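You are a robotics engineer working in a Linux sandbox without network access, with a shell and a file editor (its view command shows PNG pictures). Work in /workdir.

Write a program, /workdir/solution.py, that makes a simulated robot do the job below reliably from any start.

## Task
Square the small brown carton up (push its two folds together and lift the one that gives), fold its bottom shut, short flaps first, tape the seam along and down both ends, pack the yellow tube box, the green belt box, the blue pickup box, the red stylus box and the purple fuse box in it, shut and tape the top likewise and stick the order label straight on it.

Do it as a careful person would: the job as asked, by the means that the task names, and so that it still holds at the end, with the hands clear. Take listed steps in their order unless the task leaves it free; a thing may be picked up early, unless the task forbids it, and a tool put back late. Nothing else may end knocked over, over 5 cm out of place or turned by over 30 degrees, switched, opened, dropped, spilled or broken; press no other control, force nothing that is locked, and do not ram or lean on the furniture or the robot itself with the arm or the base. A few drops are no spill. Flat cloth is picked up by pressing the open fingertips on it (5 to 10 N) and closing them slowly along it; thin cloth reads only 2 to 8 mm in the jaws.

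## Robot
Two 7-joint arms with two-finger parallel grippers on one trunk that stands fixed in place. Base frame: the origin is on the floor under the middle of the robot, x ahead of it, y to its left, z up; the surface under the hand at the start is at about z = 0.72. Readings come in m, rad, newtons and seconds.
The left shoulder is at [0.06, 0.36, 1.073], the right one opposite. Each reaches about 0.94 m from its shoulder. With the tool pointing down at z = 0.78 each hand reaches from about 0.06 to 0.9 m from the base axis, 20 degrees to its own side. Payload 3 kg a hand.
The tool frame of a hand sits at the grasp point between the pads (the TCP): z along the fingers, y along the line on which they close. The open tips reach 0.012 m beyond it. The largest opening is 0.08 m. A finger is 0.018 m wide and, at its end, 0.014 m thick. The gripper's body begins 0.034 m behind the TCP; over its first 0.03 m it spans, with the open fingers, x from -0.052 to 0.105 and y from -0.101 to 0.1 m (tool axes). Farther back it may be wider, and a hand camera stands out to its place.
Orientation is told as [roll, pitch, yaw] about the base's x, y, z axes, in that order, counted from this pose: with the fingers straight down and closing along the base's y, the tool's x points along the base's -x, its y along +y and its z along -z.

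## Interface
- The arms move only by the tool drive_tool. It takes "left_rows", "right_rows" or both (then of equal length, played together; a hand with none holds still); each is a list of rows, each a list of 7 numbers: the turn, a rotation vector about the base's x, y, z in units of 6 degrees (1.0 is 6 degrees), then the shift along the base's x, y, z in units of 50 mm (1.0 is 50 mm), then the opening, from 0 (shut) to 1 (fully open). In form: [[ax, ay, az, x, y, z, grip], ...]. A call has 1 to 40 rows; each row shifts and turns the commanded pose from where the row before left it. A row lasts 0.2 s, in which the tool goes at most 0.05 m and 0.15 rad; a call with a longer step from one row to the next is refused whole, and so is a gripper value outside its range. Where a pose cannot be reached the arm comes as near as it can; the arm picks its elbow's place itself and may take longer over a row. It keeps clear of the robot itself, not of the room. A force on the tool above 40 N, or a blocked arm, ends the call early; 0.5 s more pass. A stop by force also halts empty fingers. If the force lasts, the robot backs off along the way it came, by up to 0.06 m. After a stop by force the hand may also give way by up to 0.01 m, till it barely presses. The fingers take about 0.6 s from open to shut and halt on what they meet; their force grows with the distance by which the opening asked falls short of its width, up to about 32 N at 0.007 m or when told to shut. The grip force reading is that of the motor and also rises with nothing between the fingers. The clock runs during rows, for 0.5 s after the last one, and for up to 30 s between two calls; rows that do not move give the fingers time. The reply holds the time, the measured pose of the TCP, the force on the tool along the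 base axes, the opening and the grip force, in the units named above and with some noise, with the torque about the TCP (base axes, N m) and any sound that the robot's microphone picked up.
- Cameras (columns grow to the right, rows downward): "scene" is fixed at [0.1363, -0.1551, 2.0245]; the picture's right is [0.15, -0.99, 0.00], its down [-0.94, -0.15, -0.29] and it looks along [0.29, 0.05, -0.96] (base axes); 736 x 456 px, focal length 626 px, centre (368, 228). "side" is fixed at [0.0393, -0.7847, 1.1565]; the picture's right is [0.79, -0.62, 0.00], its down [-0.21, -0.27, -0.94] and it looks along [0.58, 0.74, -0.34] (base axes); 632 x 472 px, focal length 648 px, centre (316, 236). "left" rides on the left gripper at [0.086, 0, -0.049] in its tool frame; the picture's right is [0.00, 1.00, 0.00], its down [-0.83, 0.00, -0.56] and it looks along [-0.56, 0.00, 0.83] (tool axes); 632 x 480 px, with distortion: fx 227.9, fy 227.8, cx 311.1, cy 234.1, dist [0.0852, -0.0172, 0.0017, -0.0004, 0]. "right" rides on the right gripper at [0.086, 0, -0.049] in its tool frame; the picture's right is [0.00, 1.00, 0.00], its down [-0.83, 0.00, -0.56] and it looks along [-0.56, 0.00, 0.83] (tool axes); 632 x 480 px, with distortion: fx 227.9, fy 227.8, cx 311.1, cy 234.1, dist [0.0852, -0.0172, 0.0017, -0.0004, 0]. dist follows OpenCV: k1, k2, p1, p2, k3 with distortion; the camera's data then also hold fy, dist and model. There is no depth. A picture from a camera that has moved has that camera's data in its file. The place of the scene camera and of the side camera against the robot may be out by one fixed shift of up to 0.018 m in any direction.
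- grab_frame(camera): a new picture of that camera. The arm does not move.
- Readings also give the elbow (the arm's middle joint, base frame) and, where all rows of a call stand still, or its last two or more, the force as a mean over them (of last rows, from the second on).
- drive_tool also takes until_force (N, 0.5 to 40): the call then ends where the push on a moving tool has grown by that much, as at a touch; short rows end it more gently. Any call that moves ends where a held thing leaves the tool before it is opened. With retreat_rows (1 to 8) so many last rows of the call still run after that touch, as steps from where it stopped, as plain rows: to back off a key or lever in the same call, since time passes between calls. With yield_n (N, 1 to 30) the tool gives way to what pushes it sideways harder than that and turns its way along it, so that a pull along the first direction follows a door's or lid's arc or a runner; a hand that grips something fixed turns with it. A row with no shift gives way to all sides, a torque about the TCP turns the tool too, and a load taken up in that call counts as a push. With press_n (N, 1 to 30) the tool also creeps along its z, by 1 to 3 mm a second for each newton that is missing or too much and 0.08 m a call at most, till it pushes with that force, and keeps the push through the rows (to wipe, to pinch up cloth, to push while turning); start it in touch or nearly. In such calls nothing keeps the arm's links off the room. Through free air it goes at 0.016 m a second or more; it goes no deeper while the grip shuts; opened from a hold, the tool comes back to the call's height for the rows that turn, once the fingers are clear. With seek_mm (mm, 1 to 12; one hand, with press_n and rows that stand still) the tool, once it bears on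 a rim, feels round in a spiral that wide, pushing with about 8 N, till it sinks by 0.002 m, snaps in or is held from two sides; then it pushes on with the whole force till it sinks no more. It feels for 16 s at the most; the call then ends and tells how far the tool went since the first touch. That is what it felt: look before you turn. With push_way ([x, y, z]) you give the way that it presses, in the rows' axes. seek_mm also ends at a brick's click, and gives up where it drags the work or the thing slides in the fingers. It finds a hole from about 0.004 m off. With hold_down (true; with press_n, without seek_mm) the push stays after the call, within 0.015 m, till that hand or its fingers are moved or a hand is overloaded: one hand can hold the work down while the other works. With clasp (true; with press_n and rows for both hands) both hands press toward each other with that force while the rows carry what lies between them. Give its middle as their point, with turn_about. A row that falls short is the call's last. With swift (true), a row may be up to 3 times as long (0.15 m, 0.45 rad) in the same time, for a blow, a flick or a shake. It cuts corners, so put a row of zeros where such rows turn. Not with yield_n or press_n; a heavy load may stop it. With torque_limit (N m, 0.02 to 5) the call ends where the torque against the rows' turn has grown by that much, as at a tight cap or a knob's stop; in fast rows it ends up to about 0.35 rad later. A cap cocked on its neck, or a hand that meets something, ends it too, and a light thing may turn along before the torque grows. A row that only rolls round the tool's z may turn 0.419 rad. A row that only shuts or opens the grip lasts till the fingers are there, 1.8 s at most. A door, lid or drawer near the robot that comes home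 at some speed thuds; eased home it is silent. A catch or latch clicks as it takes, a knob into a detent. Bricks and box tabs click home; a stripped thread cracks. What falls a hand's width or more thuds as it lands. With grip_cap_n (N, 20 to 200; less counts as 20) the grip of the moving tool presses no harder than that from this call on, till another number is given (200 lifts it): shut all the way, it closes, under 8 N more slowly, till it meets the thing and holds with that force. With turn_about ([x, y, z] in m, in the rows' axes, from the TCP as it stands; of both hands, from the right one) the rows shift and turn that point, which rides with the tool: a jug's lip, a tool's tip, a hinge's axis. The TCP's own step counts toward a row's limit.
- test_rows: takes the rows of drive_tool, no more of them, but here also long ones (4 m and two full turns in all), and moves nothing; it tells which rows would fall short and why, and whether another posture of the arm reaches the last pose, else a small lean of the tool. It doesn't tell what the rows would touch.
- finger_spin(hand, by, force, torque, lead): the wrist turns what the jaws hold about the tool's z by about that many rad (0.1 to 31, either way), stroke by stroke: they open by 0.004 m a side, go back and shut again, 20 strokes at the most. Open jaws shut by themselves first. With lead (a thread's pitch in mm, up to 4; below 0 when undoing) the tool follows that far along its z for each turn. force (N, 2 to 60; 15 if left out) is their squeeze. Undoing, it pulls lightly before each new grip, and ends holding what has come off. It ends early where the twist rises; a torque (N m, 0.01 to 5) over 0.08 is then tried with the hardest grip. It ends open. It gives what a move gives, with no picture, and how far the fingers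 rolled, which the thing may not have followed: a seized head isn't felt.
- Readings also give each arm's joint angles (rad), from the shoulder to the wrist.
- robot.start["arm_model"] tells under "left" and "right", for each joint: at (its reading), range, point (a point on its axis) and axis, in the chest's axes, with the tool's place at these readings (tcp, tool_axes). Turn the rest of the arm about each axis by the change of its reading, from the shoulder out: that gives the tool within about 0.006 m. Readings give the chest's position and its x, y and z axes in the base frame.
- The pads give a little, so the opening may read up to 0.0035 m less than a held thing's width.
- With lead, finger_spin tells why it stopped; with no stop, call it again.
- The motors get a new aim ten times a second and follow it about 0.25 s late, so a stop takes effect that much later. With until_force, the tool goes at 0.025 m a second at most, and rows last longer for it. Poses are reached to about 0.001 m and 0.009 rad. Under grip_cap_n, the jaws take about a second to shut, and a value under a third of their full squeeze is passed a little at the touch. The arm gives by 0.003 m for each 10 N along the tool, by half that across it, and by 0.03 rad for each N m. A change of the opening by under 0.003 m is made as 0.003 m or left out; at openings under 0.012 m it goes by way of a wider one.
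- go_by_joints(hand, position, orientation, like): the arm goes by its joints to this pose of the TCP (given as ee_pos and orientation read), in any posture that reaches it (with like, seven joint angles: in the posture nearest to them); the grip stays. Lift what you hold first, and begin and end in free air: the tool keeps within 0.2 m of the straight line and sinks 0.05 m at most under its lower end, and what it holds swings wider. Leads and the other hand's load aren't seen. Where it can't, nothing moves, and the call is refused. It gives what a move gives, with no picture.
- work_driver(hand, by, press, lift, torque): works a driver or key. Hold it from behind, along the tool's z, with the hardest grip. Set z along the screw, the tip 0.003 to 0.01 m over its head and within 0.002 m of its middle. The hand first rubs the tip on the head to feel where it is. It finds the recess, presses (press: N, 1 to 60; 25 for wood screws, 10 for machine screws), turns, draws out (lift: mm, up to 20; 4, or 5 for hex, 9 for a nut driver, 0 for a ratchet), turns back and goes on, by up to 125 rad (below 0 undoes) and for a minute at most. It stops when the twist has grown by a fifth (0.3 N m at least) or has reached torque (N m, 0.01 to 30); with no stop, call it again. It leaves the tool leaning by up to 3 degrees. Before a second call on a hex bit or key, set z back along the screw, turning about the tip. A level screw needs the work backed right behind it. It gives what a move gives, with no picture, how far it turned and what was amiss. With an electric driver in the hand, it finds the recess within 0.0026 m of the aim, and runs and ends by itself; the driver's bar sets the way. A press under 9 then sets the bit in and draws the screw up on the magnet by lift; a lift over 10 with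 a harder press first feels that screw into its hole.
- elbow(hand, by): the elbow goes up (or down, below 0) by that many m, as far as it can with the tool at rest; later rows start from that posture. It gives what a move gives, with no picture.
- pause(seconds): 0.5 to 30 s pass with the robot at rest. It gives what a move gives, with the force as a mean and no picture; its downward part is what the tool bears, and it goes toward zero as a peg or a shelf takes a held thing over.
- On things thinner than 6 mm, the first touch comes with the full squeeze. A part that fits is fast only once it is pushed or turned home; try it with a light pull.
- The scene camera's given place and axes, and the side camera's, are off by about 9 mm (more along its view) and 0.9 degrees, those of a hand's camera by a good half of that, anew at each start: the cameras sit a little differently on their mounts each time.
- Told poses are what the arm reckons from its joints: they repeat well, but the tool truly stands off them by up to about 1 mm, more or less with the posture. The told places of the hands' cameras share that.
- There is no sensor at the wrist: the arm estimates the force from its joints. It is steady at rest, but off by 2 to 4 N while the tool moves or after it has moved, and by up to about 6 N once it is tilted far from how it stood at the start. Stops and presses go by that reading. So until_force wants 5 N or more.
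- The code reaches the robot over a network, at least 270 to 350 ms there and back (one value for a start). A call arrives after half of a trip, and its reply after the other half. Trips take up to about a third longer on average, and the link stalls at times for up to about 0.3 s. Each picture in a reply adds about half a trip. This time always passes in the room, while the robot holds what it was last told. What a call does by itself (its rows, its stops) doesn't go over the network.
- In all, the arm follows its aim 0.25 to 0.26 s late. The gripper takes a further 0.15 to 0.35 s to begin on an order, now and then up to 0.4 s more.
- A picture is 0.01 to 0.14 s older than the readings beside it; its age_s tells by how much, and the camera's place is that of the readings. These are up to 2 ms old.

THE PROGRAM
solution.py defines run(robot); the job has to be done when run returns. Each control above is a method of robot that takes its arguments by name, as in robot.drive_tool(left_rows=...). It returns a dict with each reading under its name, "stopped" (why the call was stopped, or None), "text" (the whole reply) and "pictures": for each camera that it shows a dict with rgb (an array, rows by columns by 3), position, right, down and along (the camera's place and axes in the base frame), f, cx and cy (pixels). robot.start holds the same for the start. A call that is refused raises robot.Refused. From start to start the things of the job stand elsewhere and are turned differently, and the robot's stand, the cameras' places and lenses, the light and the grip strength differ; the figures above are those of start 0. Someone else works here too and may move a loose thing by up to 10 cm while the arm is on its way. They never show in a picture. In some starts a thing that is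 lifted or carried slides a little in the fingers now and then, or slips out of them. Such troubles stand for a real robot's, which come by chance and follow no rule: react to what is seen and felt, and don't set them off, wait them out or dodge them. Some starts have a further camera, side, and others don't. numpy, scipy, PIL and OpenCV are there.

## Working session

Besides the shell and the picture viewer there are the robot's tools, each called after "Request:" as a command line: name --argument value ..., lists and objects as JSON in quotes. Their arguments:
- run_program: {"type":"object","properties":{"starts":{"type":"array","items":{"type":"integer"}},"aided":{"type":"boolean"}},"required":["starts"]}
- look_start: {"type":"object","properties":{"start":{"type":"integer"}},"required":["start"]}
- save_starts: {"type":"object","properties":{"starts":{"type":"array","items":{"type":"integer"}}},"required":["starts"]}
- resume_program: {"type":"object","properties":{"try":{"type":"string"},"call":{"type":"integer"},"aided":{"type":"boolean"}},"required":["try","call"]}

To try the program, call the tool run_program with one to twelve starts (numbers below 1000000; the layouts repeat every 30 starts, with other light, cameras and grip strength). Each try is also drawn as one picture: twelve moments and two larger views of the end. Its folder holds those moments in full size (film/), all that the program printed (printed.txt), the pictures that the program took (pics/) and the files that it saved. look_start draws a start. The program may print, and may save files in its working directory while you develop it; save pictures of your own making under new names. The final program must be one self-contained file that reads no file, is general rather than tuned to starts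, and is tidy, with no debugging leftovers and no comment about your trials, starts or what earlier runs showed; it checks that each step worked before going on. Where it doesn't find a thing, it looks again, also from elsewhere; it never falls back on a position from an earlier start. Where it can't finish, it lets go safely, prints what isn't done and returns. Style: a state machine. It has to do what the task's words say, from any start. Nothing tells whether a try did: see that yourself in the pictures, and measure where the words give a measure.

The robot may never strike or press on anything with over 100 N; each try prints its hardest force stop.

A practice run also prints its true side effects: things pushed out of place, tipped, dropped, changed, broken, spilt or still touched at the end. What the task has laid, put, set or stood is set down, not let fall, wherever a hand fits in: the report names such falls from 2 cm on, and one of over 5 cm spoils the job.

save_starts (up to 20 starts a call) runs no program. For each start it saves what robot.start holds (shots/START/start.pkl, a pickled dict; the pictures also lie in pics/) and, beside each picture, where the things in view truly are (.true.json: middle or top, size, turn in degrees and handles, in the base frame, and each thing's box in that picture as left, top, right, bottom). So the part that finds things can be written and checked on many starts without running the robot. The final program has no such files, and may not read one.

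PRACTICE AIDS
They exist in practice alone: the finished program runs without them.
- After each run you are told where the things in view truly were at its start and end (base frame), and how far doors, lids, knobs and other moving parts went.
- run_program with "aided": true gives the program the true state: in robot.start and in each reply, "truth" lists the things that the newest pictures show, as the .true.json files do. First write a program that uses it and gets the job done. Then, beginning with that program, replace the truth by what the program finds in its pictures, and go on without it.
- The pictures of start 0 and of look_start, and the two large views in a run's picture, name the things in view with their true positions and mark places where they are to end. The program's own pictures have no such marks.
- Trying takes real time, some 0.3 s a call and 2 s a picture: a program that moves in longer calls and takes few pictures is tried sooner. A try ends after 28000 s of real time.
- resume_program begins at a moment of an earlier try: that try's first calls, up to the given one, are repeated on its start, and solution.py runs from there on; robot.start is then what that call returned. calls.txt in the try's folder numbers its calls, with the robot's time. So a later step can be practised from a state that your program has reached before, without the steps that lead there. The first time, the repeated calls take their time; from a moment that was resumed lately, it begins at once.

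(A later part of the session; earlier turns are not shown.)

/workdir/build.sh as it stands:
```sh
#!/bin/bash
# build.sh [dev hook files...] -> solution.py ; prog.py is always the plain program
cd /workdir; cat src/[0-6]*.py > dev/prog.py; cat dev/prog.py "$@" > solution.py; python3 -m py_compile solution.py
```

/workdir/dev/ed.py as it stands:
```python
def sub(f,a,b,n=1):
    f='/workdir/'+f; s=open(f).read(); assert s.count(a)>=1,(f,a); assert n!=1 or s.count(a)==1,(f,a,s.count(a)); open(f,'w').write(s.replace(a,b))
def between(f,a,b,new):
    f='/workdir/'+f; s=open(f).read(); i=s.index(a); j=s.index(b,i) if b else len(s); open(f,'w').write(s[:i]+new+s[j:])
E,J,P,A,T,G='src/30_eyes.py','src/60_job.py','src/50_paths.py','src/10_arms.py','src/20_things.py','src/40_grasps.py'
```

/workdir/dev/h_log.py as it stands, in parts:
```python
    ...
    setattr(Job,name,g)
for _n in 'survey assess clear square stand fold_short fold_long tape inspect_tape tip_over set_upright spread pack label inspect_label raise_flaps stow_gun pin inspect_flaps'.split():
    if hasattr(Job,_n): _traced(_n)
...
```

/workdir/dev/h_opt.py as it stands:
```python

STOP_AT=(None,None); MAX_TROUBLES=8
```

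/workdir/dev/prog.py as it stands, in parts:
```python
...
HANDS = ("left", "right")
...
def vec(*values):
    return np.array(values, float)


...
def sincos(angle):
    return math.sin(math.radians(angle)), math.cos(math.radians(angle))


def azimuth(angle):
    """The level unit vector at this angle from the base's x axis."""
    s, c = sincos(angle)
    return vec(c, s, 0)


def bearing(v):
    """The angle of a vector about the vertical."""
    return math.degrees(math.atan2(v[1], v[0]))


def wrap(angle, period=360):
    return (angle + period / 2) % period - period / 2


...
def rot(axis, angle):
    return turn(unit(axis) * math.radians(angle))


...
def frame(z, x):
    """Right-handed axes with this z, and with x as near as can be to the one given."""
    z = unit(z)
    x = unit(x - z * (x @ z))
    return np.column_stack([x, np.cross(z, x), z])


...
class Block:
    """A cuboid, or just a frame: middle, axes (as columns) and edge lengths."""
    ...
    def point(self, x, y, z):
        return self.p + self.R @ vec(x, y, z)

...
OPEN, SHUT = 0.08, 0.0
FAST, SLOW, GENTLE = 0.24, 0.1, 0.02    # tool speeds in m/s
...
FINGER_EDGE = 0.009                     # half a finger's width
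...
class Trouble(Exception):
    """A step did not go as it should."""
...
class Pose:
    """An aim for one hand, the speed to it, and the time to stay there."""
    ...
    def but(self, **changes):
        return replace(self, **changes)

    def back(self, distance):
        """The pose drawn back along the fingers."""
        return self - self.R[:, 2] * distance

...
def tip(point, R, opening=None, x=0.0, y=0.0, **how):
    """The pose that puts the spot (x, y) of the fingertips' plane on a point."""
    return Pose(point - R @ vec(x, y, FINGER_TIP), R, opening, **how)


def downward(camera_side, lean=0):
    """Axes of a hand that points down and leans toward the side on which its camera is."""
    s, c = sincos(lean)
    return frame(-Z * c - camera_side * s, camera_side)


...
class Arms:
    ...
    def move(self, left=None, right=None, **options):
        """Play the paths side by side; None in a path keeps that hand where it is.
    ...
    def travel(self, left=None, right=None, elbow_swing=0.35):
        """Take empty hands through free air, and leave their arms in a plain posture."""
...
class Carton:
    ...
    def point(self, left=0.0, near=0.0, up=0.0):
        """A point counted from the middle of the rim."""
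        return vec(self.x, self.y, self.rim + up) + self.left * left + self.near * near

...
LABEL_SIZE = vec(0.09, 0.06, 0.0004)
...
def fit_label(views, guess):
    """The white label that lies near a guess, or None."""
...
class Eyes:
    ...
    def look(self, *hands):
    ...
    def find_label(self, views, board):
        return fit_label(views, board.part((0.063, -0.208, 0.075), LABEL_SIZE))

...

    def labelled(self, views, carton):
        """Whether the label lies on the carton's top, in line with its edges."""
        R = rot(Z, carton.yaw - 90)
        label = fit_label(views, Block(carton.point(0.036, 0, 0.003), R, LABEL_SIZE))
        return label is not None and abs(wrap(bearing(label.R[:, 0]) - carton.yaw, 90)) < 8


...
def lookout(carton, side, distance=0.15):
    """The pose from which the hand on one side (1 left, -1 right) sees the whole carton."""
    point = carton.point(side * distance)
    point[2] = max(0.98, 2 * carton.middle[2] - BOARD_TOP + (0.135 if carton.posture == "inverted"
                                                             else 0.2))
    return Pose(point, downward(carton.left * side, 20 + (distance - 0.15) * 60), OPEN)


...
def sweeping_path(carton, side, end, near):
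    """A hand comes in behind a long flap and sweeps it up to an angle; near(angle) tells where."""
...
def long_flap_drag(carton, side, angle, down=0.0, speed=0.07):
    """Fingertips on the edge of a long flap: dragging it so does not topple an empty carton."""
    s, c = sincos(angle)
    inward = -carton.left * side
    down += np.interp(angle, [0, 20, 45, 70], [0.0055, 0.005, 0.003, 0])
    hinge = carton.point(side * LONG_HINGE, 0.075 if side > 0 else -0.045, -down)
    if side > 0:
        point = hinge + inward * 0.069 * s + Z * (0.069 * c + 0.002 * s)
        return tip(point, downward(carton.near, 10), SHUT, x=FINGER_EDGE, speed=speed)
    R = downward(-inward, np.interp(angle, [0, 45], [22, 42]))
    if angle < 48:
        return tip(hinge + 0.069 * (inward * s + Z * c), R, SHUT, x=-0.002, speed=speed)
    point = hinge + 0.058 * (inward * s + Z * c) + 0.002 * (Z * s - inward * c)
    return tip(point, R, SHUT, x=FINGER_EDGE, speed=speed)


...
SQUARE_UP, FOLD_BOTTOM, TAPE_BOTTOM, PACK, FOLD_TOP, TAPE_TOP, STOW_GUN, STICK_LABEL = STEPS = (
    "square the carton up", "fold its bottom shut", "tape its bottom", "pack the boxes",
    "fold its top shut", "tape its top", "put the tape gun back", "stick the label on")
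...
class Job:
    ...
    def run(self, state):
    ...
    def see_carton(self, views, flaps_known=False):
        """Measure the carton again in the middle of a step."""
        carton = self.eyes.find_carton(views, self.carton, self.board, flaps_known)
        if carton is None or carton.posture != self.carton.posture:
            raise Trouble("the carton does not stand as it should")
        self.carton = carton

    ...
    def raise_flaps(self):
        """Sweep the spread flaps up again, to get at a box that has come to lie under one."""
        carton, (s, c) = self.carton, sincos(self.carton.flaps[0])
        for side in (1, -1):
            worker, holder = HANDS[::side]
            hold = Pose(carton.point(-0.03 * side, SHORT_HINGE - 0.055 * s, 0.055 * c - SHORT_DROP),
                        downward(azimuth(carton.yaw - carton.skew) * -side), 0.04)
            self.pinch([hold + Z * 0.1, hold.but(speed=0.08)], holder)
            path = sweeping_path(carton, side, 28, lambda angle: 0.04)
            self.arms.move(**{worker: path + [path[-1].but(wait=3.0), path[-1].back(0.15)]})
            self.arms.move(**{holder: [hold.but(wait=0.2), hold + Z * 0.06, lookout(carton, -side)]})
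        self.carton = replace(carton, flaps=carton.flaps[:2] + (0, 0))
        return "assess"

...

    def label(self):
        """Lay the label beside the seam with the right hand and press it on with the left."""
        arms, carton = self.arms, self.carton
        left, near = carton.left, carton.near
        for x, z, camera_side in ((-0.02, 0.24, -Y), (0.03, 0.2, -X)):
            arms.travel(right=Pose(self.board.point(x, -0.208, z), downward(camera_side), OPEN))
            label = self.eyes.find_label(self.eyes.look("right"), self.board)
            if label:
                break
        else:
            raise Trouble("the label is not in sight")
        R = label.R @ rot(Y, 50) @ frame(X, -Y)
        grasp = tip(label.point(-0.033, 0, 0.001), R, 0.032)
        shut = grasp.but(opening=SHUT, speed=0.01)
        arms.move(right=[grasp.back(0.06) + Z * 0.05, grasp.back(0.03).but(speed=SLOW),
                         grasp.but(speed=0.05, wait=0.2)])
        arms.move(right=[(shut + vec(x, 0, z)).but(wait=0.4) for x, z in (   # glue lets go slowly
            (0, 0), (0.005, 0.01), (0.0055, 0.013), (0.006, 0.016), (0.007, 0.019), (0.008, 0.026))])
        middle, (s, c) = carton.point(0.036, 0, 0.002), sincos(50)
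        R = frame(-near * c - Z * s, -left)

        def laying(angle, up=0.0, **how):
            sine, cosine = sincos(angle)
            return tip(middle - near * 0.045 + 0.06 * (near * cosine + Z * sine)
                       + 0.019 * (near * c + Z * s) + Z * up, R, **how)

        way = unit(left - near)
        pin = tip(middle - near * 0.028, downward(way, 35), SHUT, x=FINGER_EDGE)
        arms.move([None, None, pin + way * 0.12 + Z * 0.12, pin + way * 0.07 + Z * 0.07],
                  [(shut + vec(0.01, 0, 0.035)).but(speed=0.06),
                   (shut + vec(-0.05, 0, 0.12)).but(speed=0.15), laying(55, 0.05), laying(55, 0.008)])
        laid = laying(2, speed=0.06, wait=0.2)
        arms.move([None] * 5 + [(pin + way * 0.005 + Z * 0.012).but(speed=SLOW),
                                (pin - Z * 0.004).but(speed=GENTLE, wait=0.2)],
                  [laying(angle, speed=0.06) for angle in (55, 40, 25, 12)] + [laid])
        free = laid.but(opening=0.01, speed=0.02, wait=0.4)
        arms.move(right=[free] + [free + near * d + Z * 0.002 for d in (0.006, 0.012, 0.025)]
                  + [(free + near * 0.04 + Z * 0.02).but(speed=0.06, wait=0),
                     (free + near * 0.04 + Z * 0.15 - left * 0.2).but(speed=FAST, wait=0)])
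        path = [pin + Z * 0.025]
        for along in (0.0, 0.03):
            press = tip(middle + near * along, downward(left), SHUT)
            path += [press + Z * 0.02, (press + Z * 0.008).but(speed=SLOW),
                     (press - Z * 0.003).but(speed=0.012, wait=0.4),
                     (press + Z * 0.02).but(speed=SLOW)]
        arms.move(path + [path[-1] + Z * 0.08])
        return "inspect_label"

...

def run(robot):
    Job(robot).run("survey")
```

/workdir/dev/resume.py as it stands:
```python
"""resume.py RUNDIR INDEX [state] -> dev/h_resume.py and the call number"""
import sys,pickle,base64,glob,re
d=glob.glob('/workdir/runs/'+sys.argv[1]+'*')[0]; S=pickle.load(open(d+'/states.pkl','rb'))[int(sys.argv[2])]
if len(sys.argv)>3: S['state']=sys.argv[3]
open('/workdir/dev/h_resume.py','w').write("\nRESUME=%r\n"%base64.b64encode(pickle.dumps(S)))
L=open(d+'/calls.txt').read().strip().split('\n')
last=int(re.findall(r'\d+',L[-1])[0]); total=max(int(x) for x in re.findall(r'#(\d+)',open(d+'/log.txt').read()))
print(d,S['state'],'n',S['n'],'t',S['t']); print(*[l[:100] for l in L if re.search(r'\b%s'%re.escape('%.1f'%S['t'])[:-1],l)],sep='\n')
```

```bash
cd /workdir; for r in 2012 2016; do awk '/\] fold_long/{c++} c==1' runs/090_start$r/log.txt | cut -c1-330 | head -32; grep "fold_long" runs/090_start$r/joints.txt | head -8; done
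```

```text
[11] fold_long t=180 inverted 0.599 -0.020 y90.8 s2 [62 62 -1  5]
  #61 t187 drive l[0.5977,0.0026,0.8957]F[1,1,5]w0.0797 r[0.6449,-0.0416,0.9305]F[1,-1,7]w0.0  C[0.603,-0.09,0.841]y0t90 bbf-1 btf0 bw93 fbf60 lbf90 lw87 rbf91 rw87
  #61 ~ le[-0.5,-0.2,0.6][0.1,0.3,-0.0] re[1.1,-1.2,1.5][0.2,-0.2,-0.3] G19
  #62 t189 drive l[0.5973,0.0523,0.9952]F[1,0,-1]w0.0797 r[0.6444,-0.0323,0.9051]F[0,-4,5]w0.0  C[0.603,-0.089,0.841]y0t90 bbf-1 bw93 fbf86 lbf90 lw87 rbf90 rtf0 rw87
  #62 ~ le[-0.3,-0.5,0.1][0.3,0.2,-0.0] re[0.7,-0.5,1.6][0.3,-0.3,-0.3] G19
  #63 t195 drive l[0.5293,0.0177,0.9598]F[-2,4,8]w0.0  left hand out of reach, approached as far as the arm can: row 23 (row 23: the arm would meet the other arm; short by 0.004 m and 0.0 rad) C[0.602,-0.089,0.841]y0t90 bbf25 bw93 fbf87 lbf90 lw87 rbf89 rtf0 rw87
  TROUBLE a pose was out of reach
  #64 t197 drive l[0.5302,0.0186,0.9633]F[1,3,2]w0.0101  left hand out of reach, approached as far as the arm can: row 3 (row 3: the arm would meet the other arm; short by 0.01 m and 0.0 rad) C[0.603,-0.089,0.841]y0t90 bbf17 bw93 fbf87 lbf90 lw87 rbf89 rtf0 rw87
  #65 t200 drive r[0.6438,-0.0658,1.0599]F[-1,-2,0]w0.0101  C[0.603,-0.092,0.841]y0t90 bbf15 btf-1 bw93 fbf50 lbf89 ltf0 lw87 rbf88
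  #65 ~ re[-0.3,-0.6,-0.1][-0.0,-0.2,-0.4] G0
[12] assess t=200 inverted 0.599 -0.020 y90.8 s2 [62 62 -1  5]
  #66 t204 drive l[0.5957,0.1308,1.0869]F[2,-1,0]w0.0799 r[0.601,-0.1697,1.0881]F[0,-2,2]w0.0792  C[0.603,-0.091,0.841]y0t90 bbf9 btf-1 bw93 fbf50 lbf89 lw87 rbf87 rw87
  #66 ~ le[-0.8,0.7,-1.1][-0.3,0.2,-0.2] re[0.5,0.2,0.1][0.3,0.2,0.0] G0
  #67 t205 go_by l[0.5965,0.1301,1.0871]F[2,0,0]w0.0799  C[0.603,-0.091,0.841]y0t90 bbf9 btf-1 bw93 fbf50 lbf89 lw87 rbf87 rw87
  #68 t208 go_by r[0.6009,-0.1696,1.0874]F[-2,1,1]w0.0792  C[0.603,-0.091,0.841]y0t90 bbf9 bw93 fbf50 ftf2 lbf89 lw87 rbf87 rw87
  see find_carton [0.72] 1s ('inverted', 'inverted', [-1.0, 1.7], [0.2, -1.0], [90, 90, 13, 52], [89, 87, 9, 50])
61 fold_long [0.06, 0.53, 0.53, 1.93, -0.13, 0.64, -0.94] [-0.59, 0.84, 1.08, 1.98, -0.02, 0.48, -1.33] [0.28, 0.31, 1.31] [0.32, -0.45, 1.25]
62 fold_long [-0.1, 0.3, 0.61, 1.98, 0.02, 0.82, -1.08] [-0.54, 0.89, 1.04, 1.96, -0.03, 0.44, -1.34] [0.22, 0.33, 1.36] [0.33, -0.44, 1.24]
63 fold_long [0.15, 0.21, 0.5, 2.17, -0.32, 0.67, 0.9] [-0.54, 0.89, 1.04, 1.96, -0.04, 0.44, -1.34] [0.19, 0.3, 1.37] [0.33, -0.44, 1.24]
64 fold_long [0.15, 0.2, 0.5, 2.17, -0.32, 0.68, 0.89] [-0.54, 0.89, 1.04, 1.96, -0.04, 0.44, -1.34] [0.19, 0.3, 1.37] [0.33, -0.44, 1.24]
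65 fold_long [0.15, 0.2, 0.5, 2.17, -0.32, 0.68, 0.89] [-0.8, 0.66, 1.31, 1.95, 0.07, 0.71, -1.28] [0.19, 0.3, 1.37] [0.26, -0.46, 1.31]
71 fold_long [-0.08, 0.6, 0.68, 1.9, -0.31, 0.67, -0.84] [-0.53, 0.79, 1.02, 1.96, 0.11, 0.49, -1.41] [0.3, 0.33, 1.3] [0.32, -0.43, 1.27]
72 fold_long [-0.31, 0.38, 0.85, 1.95, -0.15, 0.83, -0.98] [-0.48, 0.84, 0.98, 1.94, 0.09, 0.45, -1.42] [0.24, 0.35, 1.35] [0.33, -0.42, 1.25]
73 fold_long [0.12, 0.44, 0.59, 2.06, -0.59, 0.65, 1.11] [-0.48, 0.84, 0.98, 1.94, 0.1, 0.45, -1.42] [0.25, 0.29, 1.33] [0.33, -0.42, 1.25]
[9] fold_long t=144 inverted 0.600 -0.108 y87.2 s2 [62 58 -3  3]
  #41 t151 drive l[0.6006,-0.0859,0.8963]F[0,0,2]w0.0801 r[0.644,-0.1319,0.9301]F[-2,-2,5]w0.0  C[0.595,-0.177,0.841]y-2t90 bbf-1 btf2 bw93 fbf60 lbf89 lw87 rbf89 rw87
  #41 ~ le[-0.3,-0.3,1.2][-0.1,0.2,0.2] re[0.3,-0.3,1.1][-0.0,-0.1,-0.4] G20
  #42 t153 drive l[0.6029,-0.0361,0.9959]F[2,0,0]w0.0801 r[0.6445,-0.123,0.9051]F[-4,-1,6]w0.0  C[0.595,-0.177,0.841]y-2t90 bbf-1 bw93 fbf86 ftf0 lbf90 rbf89 rtf1 rw87
  #42 ~ le[-0.4,-0.4,0.8][-0.1,0.2,0.2] re[0.4,-0.1,1.6][-0.0,-0.1,-0.2] G20
  #43 t158 drive l[0.5332,-0.0661,0.9593]F[0,4,6]w0.0  left hand out of reach, approached as far as the arm can: row 23 (row 23: the arm would meet the other arm; short by 0.004 m and 0.0 rad) C[0.595,-0.178,0.841]y-2t90 bbf26 bw93 fbf86 lbf90 lw87 rbf89 rtf1 rw87
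  TROUBLE a pose was out of reach
  #44 t161 drive l[0.5333,-0.0652,0.9629]F[1,1,3]w0.0101  left hand out of reach, approached as far as the arm can: row 3 (row 3: the arm would meet the other arm; short by 0.012 m and 0.0 rad) C[0.595,-0.178,0.841]y-2t90 bbf18 bw93 fbf86 lbf90 lw87 rbf89 rtf1 rw87
  #45 t164 drive r[0.6425,-0.1564,1.0605]F[-1,0,0]w0.0099  C[0.595,-0.181,0.841]y-2t90 bbf16 bw93 fbf50 lbf88 ltf0 lw87 rbf88 rw87
  #45 ~ re[0.0,-0.1,0.5][-0.3,-0.2,-0.4] G0
[10] assess t=164 inverted 0.600 -0.108 y87.2 s2 [62 58 -3  3]
  #46 t167 drive l[0.6076,0.0421,1.0857]F[2,-1,2]w0.0801 r[0.5935,-0.2573,1.087]F[0,2,1]w0.0799  C[0.596,-0.18,0.841]y-2t90 bbf9 bw93 fbf50 ftf1 lbf88 lw87 rbf87 rw87
  #46 ~ le[0.5,0.6,-2.3][-0.1,0.0,-0.1] re[1.0,0.8,-1.0][0.4,0.4,0.3] G0
  #47 t168 go_by l[0.6068,0.0416,1.0879]F[2,1,1]w0.0801  C[0.596,-0.18,0.841]y-2t90 bbf9 bw93 fbf50 ftf1 lbf88 lw87 rbf87 rw87
  #48 t173 go_by r[0.5925,-0.2577,1.0877]F[0,0,0]w0.0799  C[0.596,-0.18,0.841]y-2t90 bbf9 bw93 fbf50 ftf1 lbf88 lw87 rbf87 rw87
  see find_carton [0.78] 1s ('inverted', 'inverted', [-0.2, 1.6], [-0.4, -0.8], [90, 90, 10, 51], [88, 87, 9, 50])
41 fold_long [0.06, 0.76, 0.71, 1.68, -0.41, 0.77, -0.74] [-0.86, 0.86, 1.18, 2.09, -0.11, 0.5, -1.33] [0.32, 0.29, 1.26] [0.29, -0.51, 1.26]
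42 fold_long [-0.13, 0.54, 0.83, 1.76, -0.27, 0.9, -0.85] [-0.8, 0.89, 1.13, 2.08, -0.13, 0.45, -1.33] [0.28, 0.33, 1.32] [0.3, -0.5, 1.24]
43 fold_long [0.22, 0.39, 0.57, 1.95, -0.46, 0.77, 1.0] [-0.8, 0.89, 1.13, 2.08, -0.13, 0.45, -1.33] [0.23, 0.28, 1.34] [0.3, -0.5, 1.24]
44 fold_long [0.22, 0.38, 0.57, 1.95, -0.45, 0.78, 1.0] [-0.8, 0.89, 1.13, 2.08, -0.13, 0.45, -1.33] [0.23, 0.28, 1.34] [0.3, -0.5, 1.24]
45 fold_long [0.22, 0.38, 0.57, 1.95, -0.45, 0.78, 1.0] [-1.09, 0.71, 1.45, 2.05, -0.02, 0.74, -1.27] [0.23, 0.28, 1.34] [0.23, -0.51, 1.3]
51 fold_long [0.07, 0.76, 0.7, 1.67, -0.41, 0.77, -0.74] [0.59, 0.42, -0.39, 1.99, 1.17, 0.94, -2.1] [0.32, 0.29, 1.26] [0.24, -0.28, 1.33]
52 fold_long [-0.13, 0.56, 0.84, 1.75, -0.29, 0.9, -0.84] [0.58, 0.47, -0.36, 1.98, 1.22, 0.92, -2.13] [0.28, 0.33, 1.31] [0.25, -0.27, 1.32]
53 fold_long [0.35, 0.57, 0.49, 1.83, -0.56, 0.74, 1.12] [0.58, 0.47, -0.35, 1.98, 1.22, 0.92, -2.14] [0.26, 0.24, 1.3] [0.25, -0.27, 1.32]
```

```bash
cd /workdir; for f in runs/08[1-9]_*/log.txt runs/09*/log.txt; do awk -v f=$f '/^\[/{st=$2" "$4" "$5" "$6" "$7} /would meet/{ match($0,/row [0-9]+ \(row[^)]*\)/); print f, st, substr($0,RSTART,RLENGTH)}' $f; done | cut -c1-220
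```

```text
runs/088_start2003/log.txt pack upright 0.401 -0.020 y123.4 row 1 (row 1: the arm would meet the robot's body; short by 0.009 m and 0.017 rad)
runs/088_start2005/log.txt fold_long upright 0.403 -0.020 y124.9 row 6 (row 6: the arm would meet the robot's body; short by 0.014 m and 0.14 rad)
runs/090_start2012/log.txt fold_long inverted 0.599 -0.020 y90.8 row 23 (row 23: the arm would meet the other arm; short by 0.004 m and 0.0 rad)
runs/090_start2012/log.txt fold_long inverted 0.599 -0.020 y90.8 row 3 (row 3: the arm would meet the other arm; short by 0.01 m and 0.0 rad)
runs/090_start2016/log.txt fold_long inverted 0.600 -0.108 y87.2 row 23 (row 23: the arm would meet the other arm; short by 0.004 m and 0.0 rad)
runs/090_start2016/log.txt fold_long inverted 0.600 -0.108 y87.2 row 3 (row 3: the arm would meet the other arm; short by 0.012 m and 0.0 rad)
```

```bash
cd /workdir; cat runs/08[2-9]_*/printed.txt runs/09*/printed.txt | sed -e 's/row [0-9]*/row N/' | cut -c1-120 | sort | uniq -c | sort -rn
```

```text
     26 The carton is packed, taped and labelled.
      8 In 'pack': there is no free place for the yellow tube box
      7 In 'pack': there is no way to take the purple fuse box
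      5 While withdrawing: a pose was out of reach
      5 The tape is not complete; laying another strip.
      5 In 'tape': stopped in row N (right hand): the arm was blocked; the commanded pose is now the measured one
      4 In 'raise_flaps': a pose was out of reach
      4 In 'pack': stopped in row N (left hand): the held thing left the tool; the commanded pose is now the measured one
      4 In 'fold_long': stopped in row N (right hand): the force on the tool passed its limit at 40 N (the readings are from aft
      3 In 'label': the label is not in sight
      3 In 'fold_long': a pose was out of reach
      2 In 'tape': a pose was out of reach
      2 In 'square': stopped in row N (right hand): the force on the tool passed its limit at 40 N (the readings are from after 
      2 In 'pack': the green belt box is not between the fingers
      2 In 'inspect_flaps': the long flaps are not shut
      1 stop at square stopped in row N (right hand): the force on the tool passed its limit at 40 N (the readings are from afte
      1 stop at pack there is no way to take the purple fuse box
      1 stop at pack there is no free place for the yellow tube box
      1 Not done: tape its top; put the tape gun back; stick the label on.
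      1 Not done: stick the label on.
      1 Not done: pack the boxes; fold its top shut; tape its top; stick the label on.
      1 In 'tape': stopped in row N (right hand): the held thing left the tool; the commanded pose is now the measured one
      1 In 'square': stopped in row N (left hand): the force on the tool passed its limit at 43 N (the readings are from after t
      1 In 'raise_flaps': stopped in row N (left hand): the force on the tool passed its limit at 40 N (the readings are from af
      1 In 'pack': the red stylus box is not between the fingers
      1 In 'pack': the purple fuse box is not between the fingers
      1 In 'pack': a pose was out of reach
      1 In 'label': stopped in row N (left hand): the force on the tool passed its limit at 40 N (the readings are from after th
      1 In 'clear': stopped in row N (left hand): the held thing left the tool; the commanded pose is now the measured one
      1 Giving up: 'raise_flaps' did not succeed.
      1 Giving up: 'label' did not succeed.
      1 Giving up: 'fold_long' did not succeed.
```

```bash
cd /workdir; cat > /tmp/e1.py <<'E'
exec(open('dev/ed.py').read())
sub(J,"path = sweeping_path(carton, side, 28, lambda angle: 0.04)","path = sweeping_path(carton, side, 28, lambda angle: -0.03 if side > 0 else 0.04)")
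sub(P,"0.075 if side > 0 else -0.045, -down)","0.075 if side > 0 else -0.052, -down)")
s=open(J).read()
a=s.index("    def label(self):"); b=s.index("def run(robot):")
new='''    def label(self):
        """Lay the label beside the seam with the right hand, and pin its free end with the left."""
        arms, carton = self.arms, self.carton
        left, near = carton.left, carton.near
        for x, z, camera_side in ((-0.02, 0.24, -Y), (0.03, 0.2, -X)):
            arms.travel(right=Pose(self.board.point(x, -0.208, z), downward(camera_side), OPEN))
            label = self.eyes.find_label(self.eyes.look("right"), self.board)
            if label:
                break
        else:
            return "press_label"        # it has left the feeder, so it may lie on the carton
        middle, way = carton.point(0.036, 0, 0.002), azimuth(min(carton.yaw - 45, 72))
        pin = tip(middle - near * 0.028, downward(way, 35), SHUT, x=FINGER_EDGE)
        arms.travel(pin + way * 0.12 + Z * 0.12, elbow_swing=1.0)
        grasp = tip(label.point(-0.033, 0, 0.001), label.R @ rot(Y, 50) @ frame(X, -Y), 0.032)
        shut = grasp.but(opening=SHUT, speed=0.01)
        arms.move(right=[grasp.back(0.06) + Z * 0.05, grasp.back(0.03).but(speed=SLOW),
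                         grasp.but(speed=0.05, wait=0.2)])
        arms.move(right=[(shut + vec(x, 0, z)).but(wait=0.4) for x, z in (   # glue lets go slowly
            (0, 0), (0.005, 0.01), (0.0055, 0.013), (0.006, 0.016), (0.007, 0.019), (0.008, 0.026))])
        s, c = sincos(50)
        R = frame(-near * c - Z * s, -left)

        def laying(angle, up=0.0, **how):
            sine, cosine = sincos(angle)
            return tip(middle - near * 0.045 + 0.06 * (near * cosine + Z * sine)
                       + 0.019 * (near * c + Z * s) + Z * up, R, **how)

        arms.move([None, None, None, pin + way * 0.07 + Z * 0.07],
                  [(shut + vec(0.01, 0, 0.035)).but(speed=0.06),
                   (shut + vec(-0.05, 0, 0.12)).but(speed=0.15), laying(55, 0.05), laying(55, 0.008)])
        laid = laying(2, speed=0.06, wait=0.2)
        arms.move([None] * 5 + [(pin + way * 0.005 + Z * 0.012).but(speed=SLOW, wait=0.2),
                                (pin - Z * 0.004).but(speed=GENTLE, wait=0.2)],
                  [laying(angle, speed=0.06) for angle in (55, 40, 25, 12)] + [laid])
        free = laid.but(opening=0.01, speed=0.02, wait=0.4)
        arms.move(right=[free] + [free + near * d + Z * 0.002 for d in (0.006, 0.012, 0.025)]
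                  + [(free + near * 0.04 + Z * 0.02).but(speed=0.06, wait=0),
                     (free + near * 0.04 + Z * 0.15 - left * 0.2).but(speed=FAST, wait=0)])
        arms.move([(pin + Z * 0.025).but(speed=SLOW), pin + Z * 0.08])
        return "press_label"

    def see_label(self):
        """The label where it lies on the carton."""
        for distance, up in ((0.15, 0.0), (0.13, 0.05), (0.2, 0.0)):
            self.arms.travel(*(lookout(self.carton, side, distance) + Z * up for side in (1, -1)))
            views = self.eyes.look(*HANDS)
            self.see_carton(views)
            label = self.eyes.find_laid_label(views, self.carton)
            if label:
                return label
        raise Trouble("the label is not on the carton")

    def press_label(self):
        """Press the label on at three spots along its middle."""
        label, path = self.see_label(), []
        for along in (-0.03, 0.0, 0.03):
            press = tip(label.point(along, 0, -0.001), downward(self.carton.left), SHUT)
            path += [press + Z * 0.02, (press + Z * 0.008).but(speed=SLOW),
                     (press - Z * 0.003).but(speed=0.012, wait=0.4),
                     (press + Z * 0.02).but(speed=SLOW)]
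        self.arms.move(right=[lookout(self.carton, -1, 0.25)])
        self.arms.move([path[0] + Z * 0.04, *path, path[-1] + Z * 0.08])
        return "inspect_label"

    def inspect_label(self):
        if abs(wrap(bearing(self.see_label().R[:, 0]) - self.carton.yaw, 90)) < 8:
            self.done.add(STICK_LABEL)
        return "finished"


'''
open(J,'w').write(s[:a]+new+s[b:])
s=open(E).read()
a=s.index("    def labelled(self")
s=s[:a]+'''    def find_laid_label(self, views, carton):
        return fit_label(views, Block(carton.point(0.036, 0, 0.003), rot(Z, carton.yaw - 90),
                                      LABEL_SIZE))


'''
open(E,'w').write(s)
E
python3 /tmp/e1.py; sed -i 's/label inspect_label raise_flaps/label press_label inspect_label raise_flaps/' dev/h_log.py; grep -n "labelled" -r dev/*.py src | grep -v prog.py; cat dev/h_cmp.py | head -60
```

```text
dev/h_cmp.py:59:_watch('labelled',lambda s,r,v,c:r)
dev/h_rehearse.py:24:    def labelled(s,*a): return True
dev/h_truth.py:48:    def labelled(s,v,c): log('  label',_TRUTH['order label']); return True
dev/mock.py:44:    labelled=shows_inside=taped
dev/v_chk.py:14:            V=look(e,gs); c=e.find_carton(V,ex,b); ok=e.labelled(V,c); l=e.label; t=g['truth']['order label']; print(nm,'labelled',ok,'s%.2f'%Eyes.label_support,l and (np.round((l.p-t['centre'])*1000,1),round(bearing(l.R[:,0])-t['yaw']-90,1),round(wrap(bearing(l.R[:,0])-c.yaw,90),1)))
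dev/wsearch.py:22:    def labelled(s,*a): return True
src/60_job.py:44:            print("The carton is packed, taped and labelled.")


# ---- dev: compare the eyes with the truth
def true_carton(T,e):
    C=T['small brown carton']; f=vec(*C['centre']); W=[t for n,t in T.items() if n.endswith(' wall')]; w=max(W,key=lambda t:t['seen'])
    th=180-w['now'] if w['name'].endswith('back wall') else w['now']
    posture='lying' if f[2]<0.745 else 'upright' if f[2]<0.79 else 'inverted' if abs(f[2]-0.8415)<0.004 else 'on end'
    if posture=='lying':
        yaw=wrap(C['yaw']+90,180); m=f-azimuth(yaw+90)*0.0675*sincos(th)[1]
        return Carton(posture,m[0],m[1],yaw,90-th)
    y0=e.yaw if e and e.posture!='lying' else 100; yaw=y0+wrap(C['yaw']+90-y0,180); sk=(90-th)*(1 if posture=='inverted' else -1); L=azimuth(yaw); N=np.cross(Z,L)
    c=f+0.069*L-N*0.069*math.tan(math.radians(sk)); fl=list(e.flaps if e else (0,0,0,0)); end='top' if posture=='upright' else 'bottom'
    for n,t in T.items():
        if n.endswith(end+' flap') and t['seen']>=C['seen']-2:
            d=vec(*t['pivot'])-c; a,b=d@N,d@L; fl[(0 if a>0 else 1) if abs(a)>abs(b) else (2 if b>0 else 3)]=t['now']
    if min(fl[2:])>75: fl[:2]=90,90
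    return Carton(posture,c[0],c[1],yaw,sk,tuple(fl))
def true_board(T):
    if 'packing job board' in T: t=T['packing job board']; return Block(vec(*t['centre'][:2],0.73),rot(Z,t['yaw']+90))
    return Block(vec(*T['label feeder']['centre'][:2],0.73)-[0.101,-0.208,0],np.eye(3))
def true_box(T,name,board):
    t=T[name]; R=rot(Z,t['yaw']); p=vec(*t['centre'])
    if 3<t['tilt']<60:
        d=p-board.p; out=X*np.sign(d[0]) if abs(d[0])-0.165>abs(d[1])-0.39 else Y*np.sign(d[1]); R=rot(np.cross(Z,out),t['tilt'])@R
    return Block(p,R,vec(*t['size']))
_SUP=[]
def _rec(name,pick):
    f=globals()[name]
    def g(*a,**k):
        r=f(*a,**k); _SUP.append((name,round(float(pick(r)),2))); return r
    globals()[name]=g
_rec('fit',lambda r:r[1]); _rec('measure_box',lambda r:r[0]); _rec('measure_carton',lambda r:r[0]); _rec('tape_contrast',lambda r:r)
def _sups(name):
    k={'find_box':'measure_box','find_carton':'measure_carton','taped':'tape_contrast'}.get(name,'fit'); v=[s for n,s in _SUP if n==k]
    return [max(v[i:i+2]) for i in range(0,len(v),2)] if name=='taped' else v[:8]
def _watch(name,tell):
    f=getattr(Eyes,name)
    def g(self,*a,**k):
        _SUP.clear(); t0=_time.process_time(); r=f(self,*a,**k)
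        try: more=tell(self,r,*a)
        except Exception as e: more=repr(e)
        log('  see',name[:12],_sups(name),'%.0fs'%(_time.process_time()-t0),str(more).replace('np.float64','').replace('array',''))
        return r
    setattr(Eyes,name,g)
def _r(v,k=1): return np.round(np.array(v,float)*k,1).tolist()
def _tc(s,c,v,e,*a):
    if c is None or not _TRUTH: return c
    t=true_carton(_TRUTH,e); return c.posture,t.posture,_r([c.x-t.x,c.y-t.y],1000),_r([c.yaw-t.yaw,c.skew-t.skew]),np.round(c.flaps).astype(int).tolist(),np.round(t.flaps).astype(int).tolist()
def _tb(s,b,v,n,*a):
    if b is None: return n,None,_TRUTH.get(n,{}).get('centre')
    o=(n[:6],_r(b.p,100),'yaw%.0f'%bearing(b.R[:,0]),'tilt%.0f'%math.degrees(math.acos(min(1,b.R[2,2]))),'h%.3f'%b.size[2])
    t=_TRUTH.get(n); return o+((_r(b.p-t['centre'],1000),t['yaw'],t['tilt']) if t else ())
_watch('find_carton',_tc); _watch('find_box',_tb)
_watch('find_gun',lambda s,g,*a:g and (_r(g.p,1000),_r(np.degrees(rotvec(g.R)))))
_watch('find_gun_slide',lambda s,g:None if g is None else _r(g,1000))
_watch('find_label',lambda s,l,*a:l and _r(l.p,1000))
_watch('shows_inside',lambda s,r,*a:r)
_watch('taped',lambda s,r,*a:r)
_watch('labelled',lambda s,r,v,c:r)
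```

```bash
cd /workdir; sed -i "s/^_watch('labelled',lambda s,r,v,c:r)/_watch('find_laid_label',lambda s,l,v,c:l and (_r(l.p,1000),round(wrap(bearing(l.R[:,0])-c.yaw,90),1),_TRUTH.get('order label',{}).get('centre')))/" dev/h_cmp.py; sed -n 30,60p dev/mock.py
```

```text
class Eyes:
    def __init__(s,arms): s.arms=arms; s.box={n:Block(B.point(x,y,ITEMS[n].size[2]/2),rot(Z,90),vec(*ITEMS[n].size)) for n,(x,y) in zip(ITEMS,[(.125,.305),(.045,.305),(-.04,.35),(-.04,.2),(-.12,.305)])}
    def ok(s): return random.random()>s.arms.robot.rate*3
    def look(s,*h): s.arms.robot.t+=0.5*len(h); return []
    def find_board(s,v): return B
    def calibrate(s,v,b): return v,B,Carton('lying',*B.point(-.025,.05,0)[:2],0,88)
    def find_carton(s,v,e,b,*a): return e if s.ok() else None
    def find_box(s,v,n,b,e=None):
        if e is not None: s.box[n]=e
        return s.box[n] if s.ok() else None
    def find_gun(s,v,b,*a): return Block(B.point(.03,-.319,.044),np.eye(3)) if s.ok() else None
    def find_gun_slide(s): return np.zeros(3) if s.ok() else None
    def find_label(s,v,b): return B.part((.063,-.208,.075),LABEL_SIZE) if s.ok() else None
    def taped(s,*a): return s.ok()
    labelled=shows_inside=taped
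if __name__=='__main__':
    for seed in range(int(sys.argv[1])):
        random.seed(seed); r=Mock(0.02*(seed>0)); j=Job(r)
        if seed: import io,contextlib; o=io.StringIO(); c=contextlib.redirect_stdout(o); c.__enter__()
        j.run('survey')
        if seed: c.__exit__(None,None,None); print(seed,o.getvalue().count('\n'),o.getvalue().split('\n')[-3:][:2])
        else: print(r.t,r.n,dict(j.visits))
```

```bash
cd /workdir; sed -i 's/^    labelled=shows_inside=taped/    shows_inside=taped\n    def find_laid_label(s,v,c): return Block(c.point(.036,0,.003),rot(Z,c.yaw-90),LABEL_SIZE) if s.ok() else None/' dev/mock.py; ./build.sh; python3 dev/mock.py 3; python3 dev/resume.py 090_start2017 31;  ./build.sh dev/h_log.py dev/h_cmp.py dev/h_opt.py dev/h_resume.py
```

```text
The carton is packed, taped and labelled.
539.3499999999999 178 {'survey': 1, 'clear': 1, 'assess': 8, 'square': 1, 'stand': 1, 'fold_short': 2, 'fold_long': 2, 'inspect_flaps': 2, 'tape': 2, 'inspect_tape': 2, 'stow_gun': 2, 'tip_over': 1, 'set_upright': 1, 'spread': 1, 'pack': 5, 'label': 1, 'press_label': 1, 'inspect_label': 1}
1 8 ["In 'tape': the held thing left the tool", 'The carton is packed, taped and labelled.']
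2 5 ["In 'inspect_tape': the carton does not stand as it should", 'The carton is packed, taped and labelled.']
/workdir/runs/090_start2017 label n 234 t 605.8
233 605.8 s drive_tool<string>:307: UserWarning: Gimbal lock detected. Setting third angle to zero since it is not possible to uniquely determine all angles.
```

Request:
resume_program --try "090_start2017" --call 233 --aided true

```text
start 2017: the program ran to its end; ended at 683 s after 23 calls; force stops 0; side effects: none; picture: runs/091_start2017/film.png
truly, at the start (base frame, m): small brown carton middle [0.432, 0.067, 0.732], turned -90.0 degrees; yellow tube box middle [0.583, 0.253, 0.747], turned -90.0 degrees; small brown carton inside top [0.395, 0.067, 0.801], turned -90.0 degrees; green belt box middle [0.503, 0.254, 0.741], turned -90.0 degrees; blue pickup box middle [0.37, 0.354, 0.744], turned 102.0 degrees; red stylus box middle [0.418, 0.219, 0.743], turned -90.0 degrees; purple fuse box middle [0.351, 0.231, 0.741], turned -52.0 degrees; order label middle [0.519, -0.259, 0.805], turned -90.0 degrees; carton leaflet middle [0.733, -0.05, 0.853], turned -90.0 degrees; small brown carton back top flap middle [0.51, -0.069, 0.74], turned to 0.0 degrees (shut 90.0, open 0.0); small brown carton front top flap middle [0.51, 0.066, 0.732], turned to 0.0 degrees (shut 90.0, open 0.0); small brown carton left top flap middle [0.506, 0.099, 0.738], turned to 0.0 degrees (shut 90.0, open 0.0); label feeder middle [0.557, -0.259, 0.767], turned -90.0 degrees; orange t-shirt middle [0.953, 0.06, 0.759], its own corners (two of the hem, then the upper outer ends) [[0.872, 0.065, 0.726], [0.948, 0.083, 0.725], [0.969, -0.038, 0.725], [0.892, 0.133, 0.727]], the middle of its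 top edge [1.043, 0.007, 0.725], 17% lying open; small wash tub middle [0.944, 0.05, 0.765], turned -90.0 degrees; packing job board middle [0.457, -0.051, 0.725], turned -90.0 degrees
truly, at the end (base frame, m): small brown carton middle [0.436, -0.063, 0.775], turned -144.0 degrees; yellow tube box middle [0.427, 0.024, 0.754], turned 36.0 degrees; small brown carton inside top [0.395, -0.007, 0.738], turned -144.0 degrees; green belt box middle [0.429, 0.026, 0.782], turned 36.0 degrees; blue pickup box middle [0.344, -0.04, 0.754], turned 34.0 degrees; red stylus box middle [0.388, -0.03, 0.748], turned 117.0 degrees; purple fuse box middle [0.344, -0.038, 0.782], turned -145.0 degrees; order label middle [0.371, 0.019, 0.82], turned -54.0 degrees; small brown carton back top flap middle [0.369, 0.017, 0.818], turned to 90.3 degrees (shut 90.0, open 0.0); small brown carton front top flap middle [0.416, -0.035, 0.818], turned to 90.3 degrees (shut 90.0, open 0.0); small brown carton back wall middle [0.349, 0.045, 0.775], turned to 92.9 degrees (shut 90.0, open 0.0); small brown carton right top flap middle [0.337, -0.048, 0.814], turned to 90.0 degrees (shut 90.0, open 0.0); small brown carton left top flap middle [0.448, 0.03, 0.814], turned to 90.0 degrees (shut 90.0, open 0.0); label feeder middle [0.557, -0.26, 0.767], turned -90.0 degrees; small brown carton left wall middle [0.474, 0.052, 0.775], turned to 87.1 degrees (shut 90.0, open 0.0); small brown carton right wall middle [0.31, -0.069, 0.775], turned to 87.1 degrees (shut 90.0, open 0.0)
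truly, parts that move: small brown carton back top flap turns from 90 (shut) to 0 (open) degrees: 0 at the start, -101.1 to 90.3 on the way, 90.3 at the end; small brown carton front top flap turns from 90 (shut) to 0 (open) degrees: 0 at the start, -100.5 to 90.4 on the way, 90.3 at the end; small brown carton left top flap turns from 90 (shut) to 0 (open) degrees: 0 at the start, 0 to 90 on the way, 90 at the end; small brown carton left wall turns from 90 (shut) to 0 (open) degrees: 2 at the start, 2 to 125 on the way, 87.1 at the end; small brown carton left bottom flap turns from 90 (shut) to 0 (open) degrees: 0 at the start, 0 to 90 on the way, 89.7 at the end; small brown carton front bottom flap turns from 90 (shut) to 0 (open) degrees: 0 at the start, 0 to 90.4 on the way, 90 at the end; small brown carton back wall turns from 90 (shut) to 0 (open) degrees: 178 at the start, 55 to 178 on the way, 92.9 at the end; small brown carton right bottom flap turns from 90 (shut) to 0 (open) degrees: -0 at the start, -0 to 90 on the way, 89.7 at the end
The carton is packed, taped and labelled.
```

```bash
cd /workdir; cut -c1-200 runs/091_start2017/log.txt | grep -v "~"; cut -d' ' -f1-9 runs/091_start2017/joints.txt; python3 dev/resume.py 090_start2013 29; ./build.sh dev/h_log.py dev/h_cmp.py dev/h_opt.py dev/h_resume.py
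```

```text
[0] label t=606 upright 0.394 -0.009 y126.5 s-1 [84 85 92 93]
  #235 t609 drive r[0.4352,-0.2603,0.9706]F[1,0,-1]w0.08  C[0.436,-0.062,0.775]y-144t90 bbf90 btf90 bw93 ftf90 ltf90 lw87
  see find_label [1.0] 0s [519.7, -261.4, 805.0]
  #237 t612 drive l[0.4328,0.1515,0.9555]F[3,0,-1]w0.0  C[0.436,-0.062,0.775]y-144t90 btf90 bw93 ftf90 lbf90 ltf90 lw87
  #238 t618 go_by l[0.4319,0.1494,0.9552]F[1,-1,0]w0.0  C[0.436,-0.062,0.775]y-144t90 btf90 bw93 ftf90 lbf90 ltf90 lw87
  #239 t623 drive r[0.4785,-0.2604,0.8149]F[2,-1,-2]w0.032  C[0.436,-0.062,0.775]y-144t90 btf90 bw93 ftf90 ltf90 lw87
  #240 t631 drive r[0.4867,-0.261,0.8418]F[2,-1,-2]w0.0002  C[0.436,-0.062,0.775]y-144t90 btf90 bw93 ftf90 ltf90 lw87
  #241 t635 drive l[0.4168,0.1032,0.9048]F[2,2,1]w0.0 r[0.3642,0.014,0.9007]F[1,0,-1]w0.0002  C[0.436,-0.062,0.775]y-144t90 bbf90 btf90 bw93 ftf90 ltf90 lw87 rtf90 rw87
  #242 t640 drive l[0.3956,0.0376,0.8352]F[1,6,13]w0.0 r[0.3439,-0.0017,0.8458]F[4,-1,-2]w0.0002  C[0.436,-0.062,0.775]y-144t90 bbf90 btf90 bw93 ftf90 ltf90 lw87 rtf90 rw87
  #243 t647 drive r[0.4306,-0.1847,0.9955]F[2,0,-2]w0.0103  C[0.436,-0.063,0.775]y-144t90 bbf90 btf90 bw93 ftf90 lbf90 ltf90 lw87 rtf90
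  #244 t648 drive l[0.3953,0.0363,0.9149]F[0,0,0]w0.0  C[0.436,-0.063,0.775]y-144t90 bbf90 btf90 bw93 ftf90 lbf90 ltf90 lw87 rtf90
[1] press_label t=648 upright 0.394 -0.009 y126.5 s-1 [84 85 92 93]
  #245 t653 drive l[0.3048,0.1117,1.0197]F[1,1,1]w0.0794 r[0.4826,-0.1306,1.0197]F[1,2,-2]w0.08  C[0.436,-0.063,0.775]y-144t90 btf90 bw93 ftf90 ltf90 lw87 rtf90 rw87
  #246 t658 go_by l[0.3046,0.1114,1.0196]F[1,2,2]w0.0794  C[0.436,-0.063,0.775]y-144t90 btf90 bw93 ftf90 ltf90 lw87 rtf90 rw87
  #247 t665 go_by r[0.4831,-0.1297,1.02]F[1,1,-1]w0.08  C[0.436,-0.063,0.775]y-144t90 btf90 bw93 ftf90 ltf90 lw87 rtf90 rw87
  see find_carton [0.64] 1s ('upright', 'upright', [1.2, -1.5], [0.2, 0.4], [90, 86, 74, 80], [90, 90, 90, 90])
  see find_laid_la [0.76] 0s ([371.9, 19.2, 821.0], (0.3), [0.371, 0.019, 0.82])
  #250 t668 drive r[0.5411,-0.2118,1.0202]F[0,1,0]w0.08  C[0.436,-0.063,0.775]y-144t90 btf90 bw93 ftf90 ltf90 lw87 rtf90 rw87
  #251 t677 drive l[0.3958,0.0371,0.9123]F[1,0,0]w0.0  C[0.436,-0.063,0.775]y-144t90 bbf90 btf90 bw93 ftf90 lbf90 ltf90 lw87 rtf90
  #252 t678 drive l[0.3958,0.037,0.9322]F[0,1,0]w0.0  C[0.436,-0.063,0.775]y-144t90 bbf90 btf90 bw93 ftf90 lbf90 ltf90 lw87 rtf90
[2] inspect_label t=678 upright 0.394 -0.011 y126.2 s-3 [90 86 74 80]
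  #253 t680 drive l[0.3048,0.1103,1.0204]F[-3,2,1]w0.08 r[0.4817,-0.1313,1.02]F[0,1,-1]w0.08  C[0.436,-0.063,0.775]y-144t90 btf90 bw93 ftf90 ltf90 lw87 rtf90 rw87
  #254 t681 go_by l[0.3062,0.1108,1.02]F[0,0,1]w0.08  C[0.436,-0.063,0.775]y-144t90 btf90 bw93 ftf90 ltf90 lw87 rtf90 rw87
  #255 t682 go_by r[0.4817,-0.1317,1.0199]F[0,0,-1]w0.08  C[0.436,-0.063,0.775]y-144t90 btf90 bw93 ftf90 ltf90 lw87 rtf90 rw87
  see find_carton [0.64] 1s ('upright', 'upright', [0.7, -0.7], [-0.8, -1.0], [90, 87, 76, 76], [90, 90, 90, 90])
  see find_laid_la [0.78] 0s ([371.6, 18.7, 821.0], (2.2), [0.371, 0.019, 0.82])
END t=682 grip 25.4
235 label [0.71, -0.76, 0.09, 3.0, 0.21, 0.57, -0.31]
237 label [1.47, -0.35, -1.15, 2.63, 0.48, 0.7, -1.92]
238 label [-1.39, 1.26, 1.61, 2.59, -0.87, 0.9, -0.94]
239 label [-1.39, 1.26, 1.61, 2.58, -0.87, 0.9, -0.94]
240 label [-1.39, 1.26, 1.61, 2.58, -0.87, 0.9, -0.94]
241 label [-1.22, 1.2, 1.44, 2.59, -1.0, 0.71, -0.85]
242 label [-0.89, 1.18, 1.19, 2.5, -1.22, 0.48, -0.65]
243 label [-0.88, 1.18, 1.19, 2.5, -1.22, 0.48, -0.65]
244 label [-1.02, 1.16, 1.44, 2.55, -1.05, 0.63, -0.66]
245 press_label [-1.65, 1.0, 2.3, 2.93, -0.93, 0.83, 0.48]
246 press_label [0.41, -0.8, 0.47, 2.96, 0.63, 0.66, -0.58]
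247 press_label [0.41, -0.8, 0.46, 2.96, 0.64, 0.66, -0.59]
250 press_label [0.41, -0.8, 0.46, 2.96, 0.64, 0.66, -0.59]
251 press_label [-0.1, 0.04, 0.87, 2.51, -0.05, 0.61, -0.14]
252 press_label [-0.1, -0.03, 0.87, 2.5, 0.04, 0.66, -0.2]
253 inspect_label [0.32, -0.83, 0.55, 2.95, 0.74, 0.7, -0.68]
254 inspect_label [0.43, -0.79, 0.44, 2.96, 0.62, 0.65, -0.59]
255 inspect_label [0.43, -0.79, 0.44, 2.96, 0.62, 0.65, -0.59]
/workdir/runs/090_start2013 raise_flaps n 187 t 511.6
186 511.6 s drive_tool
```

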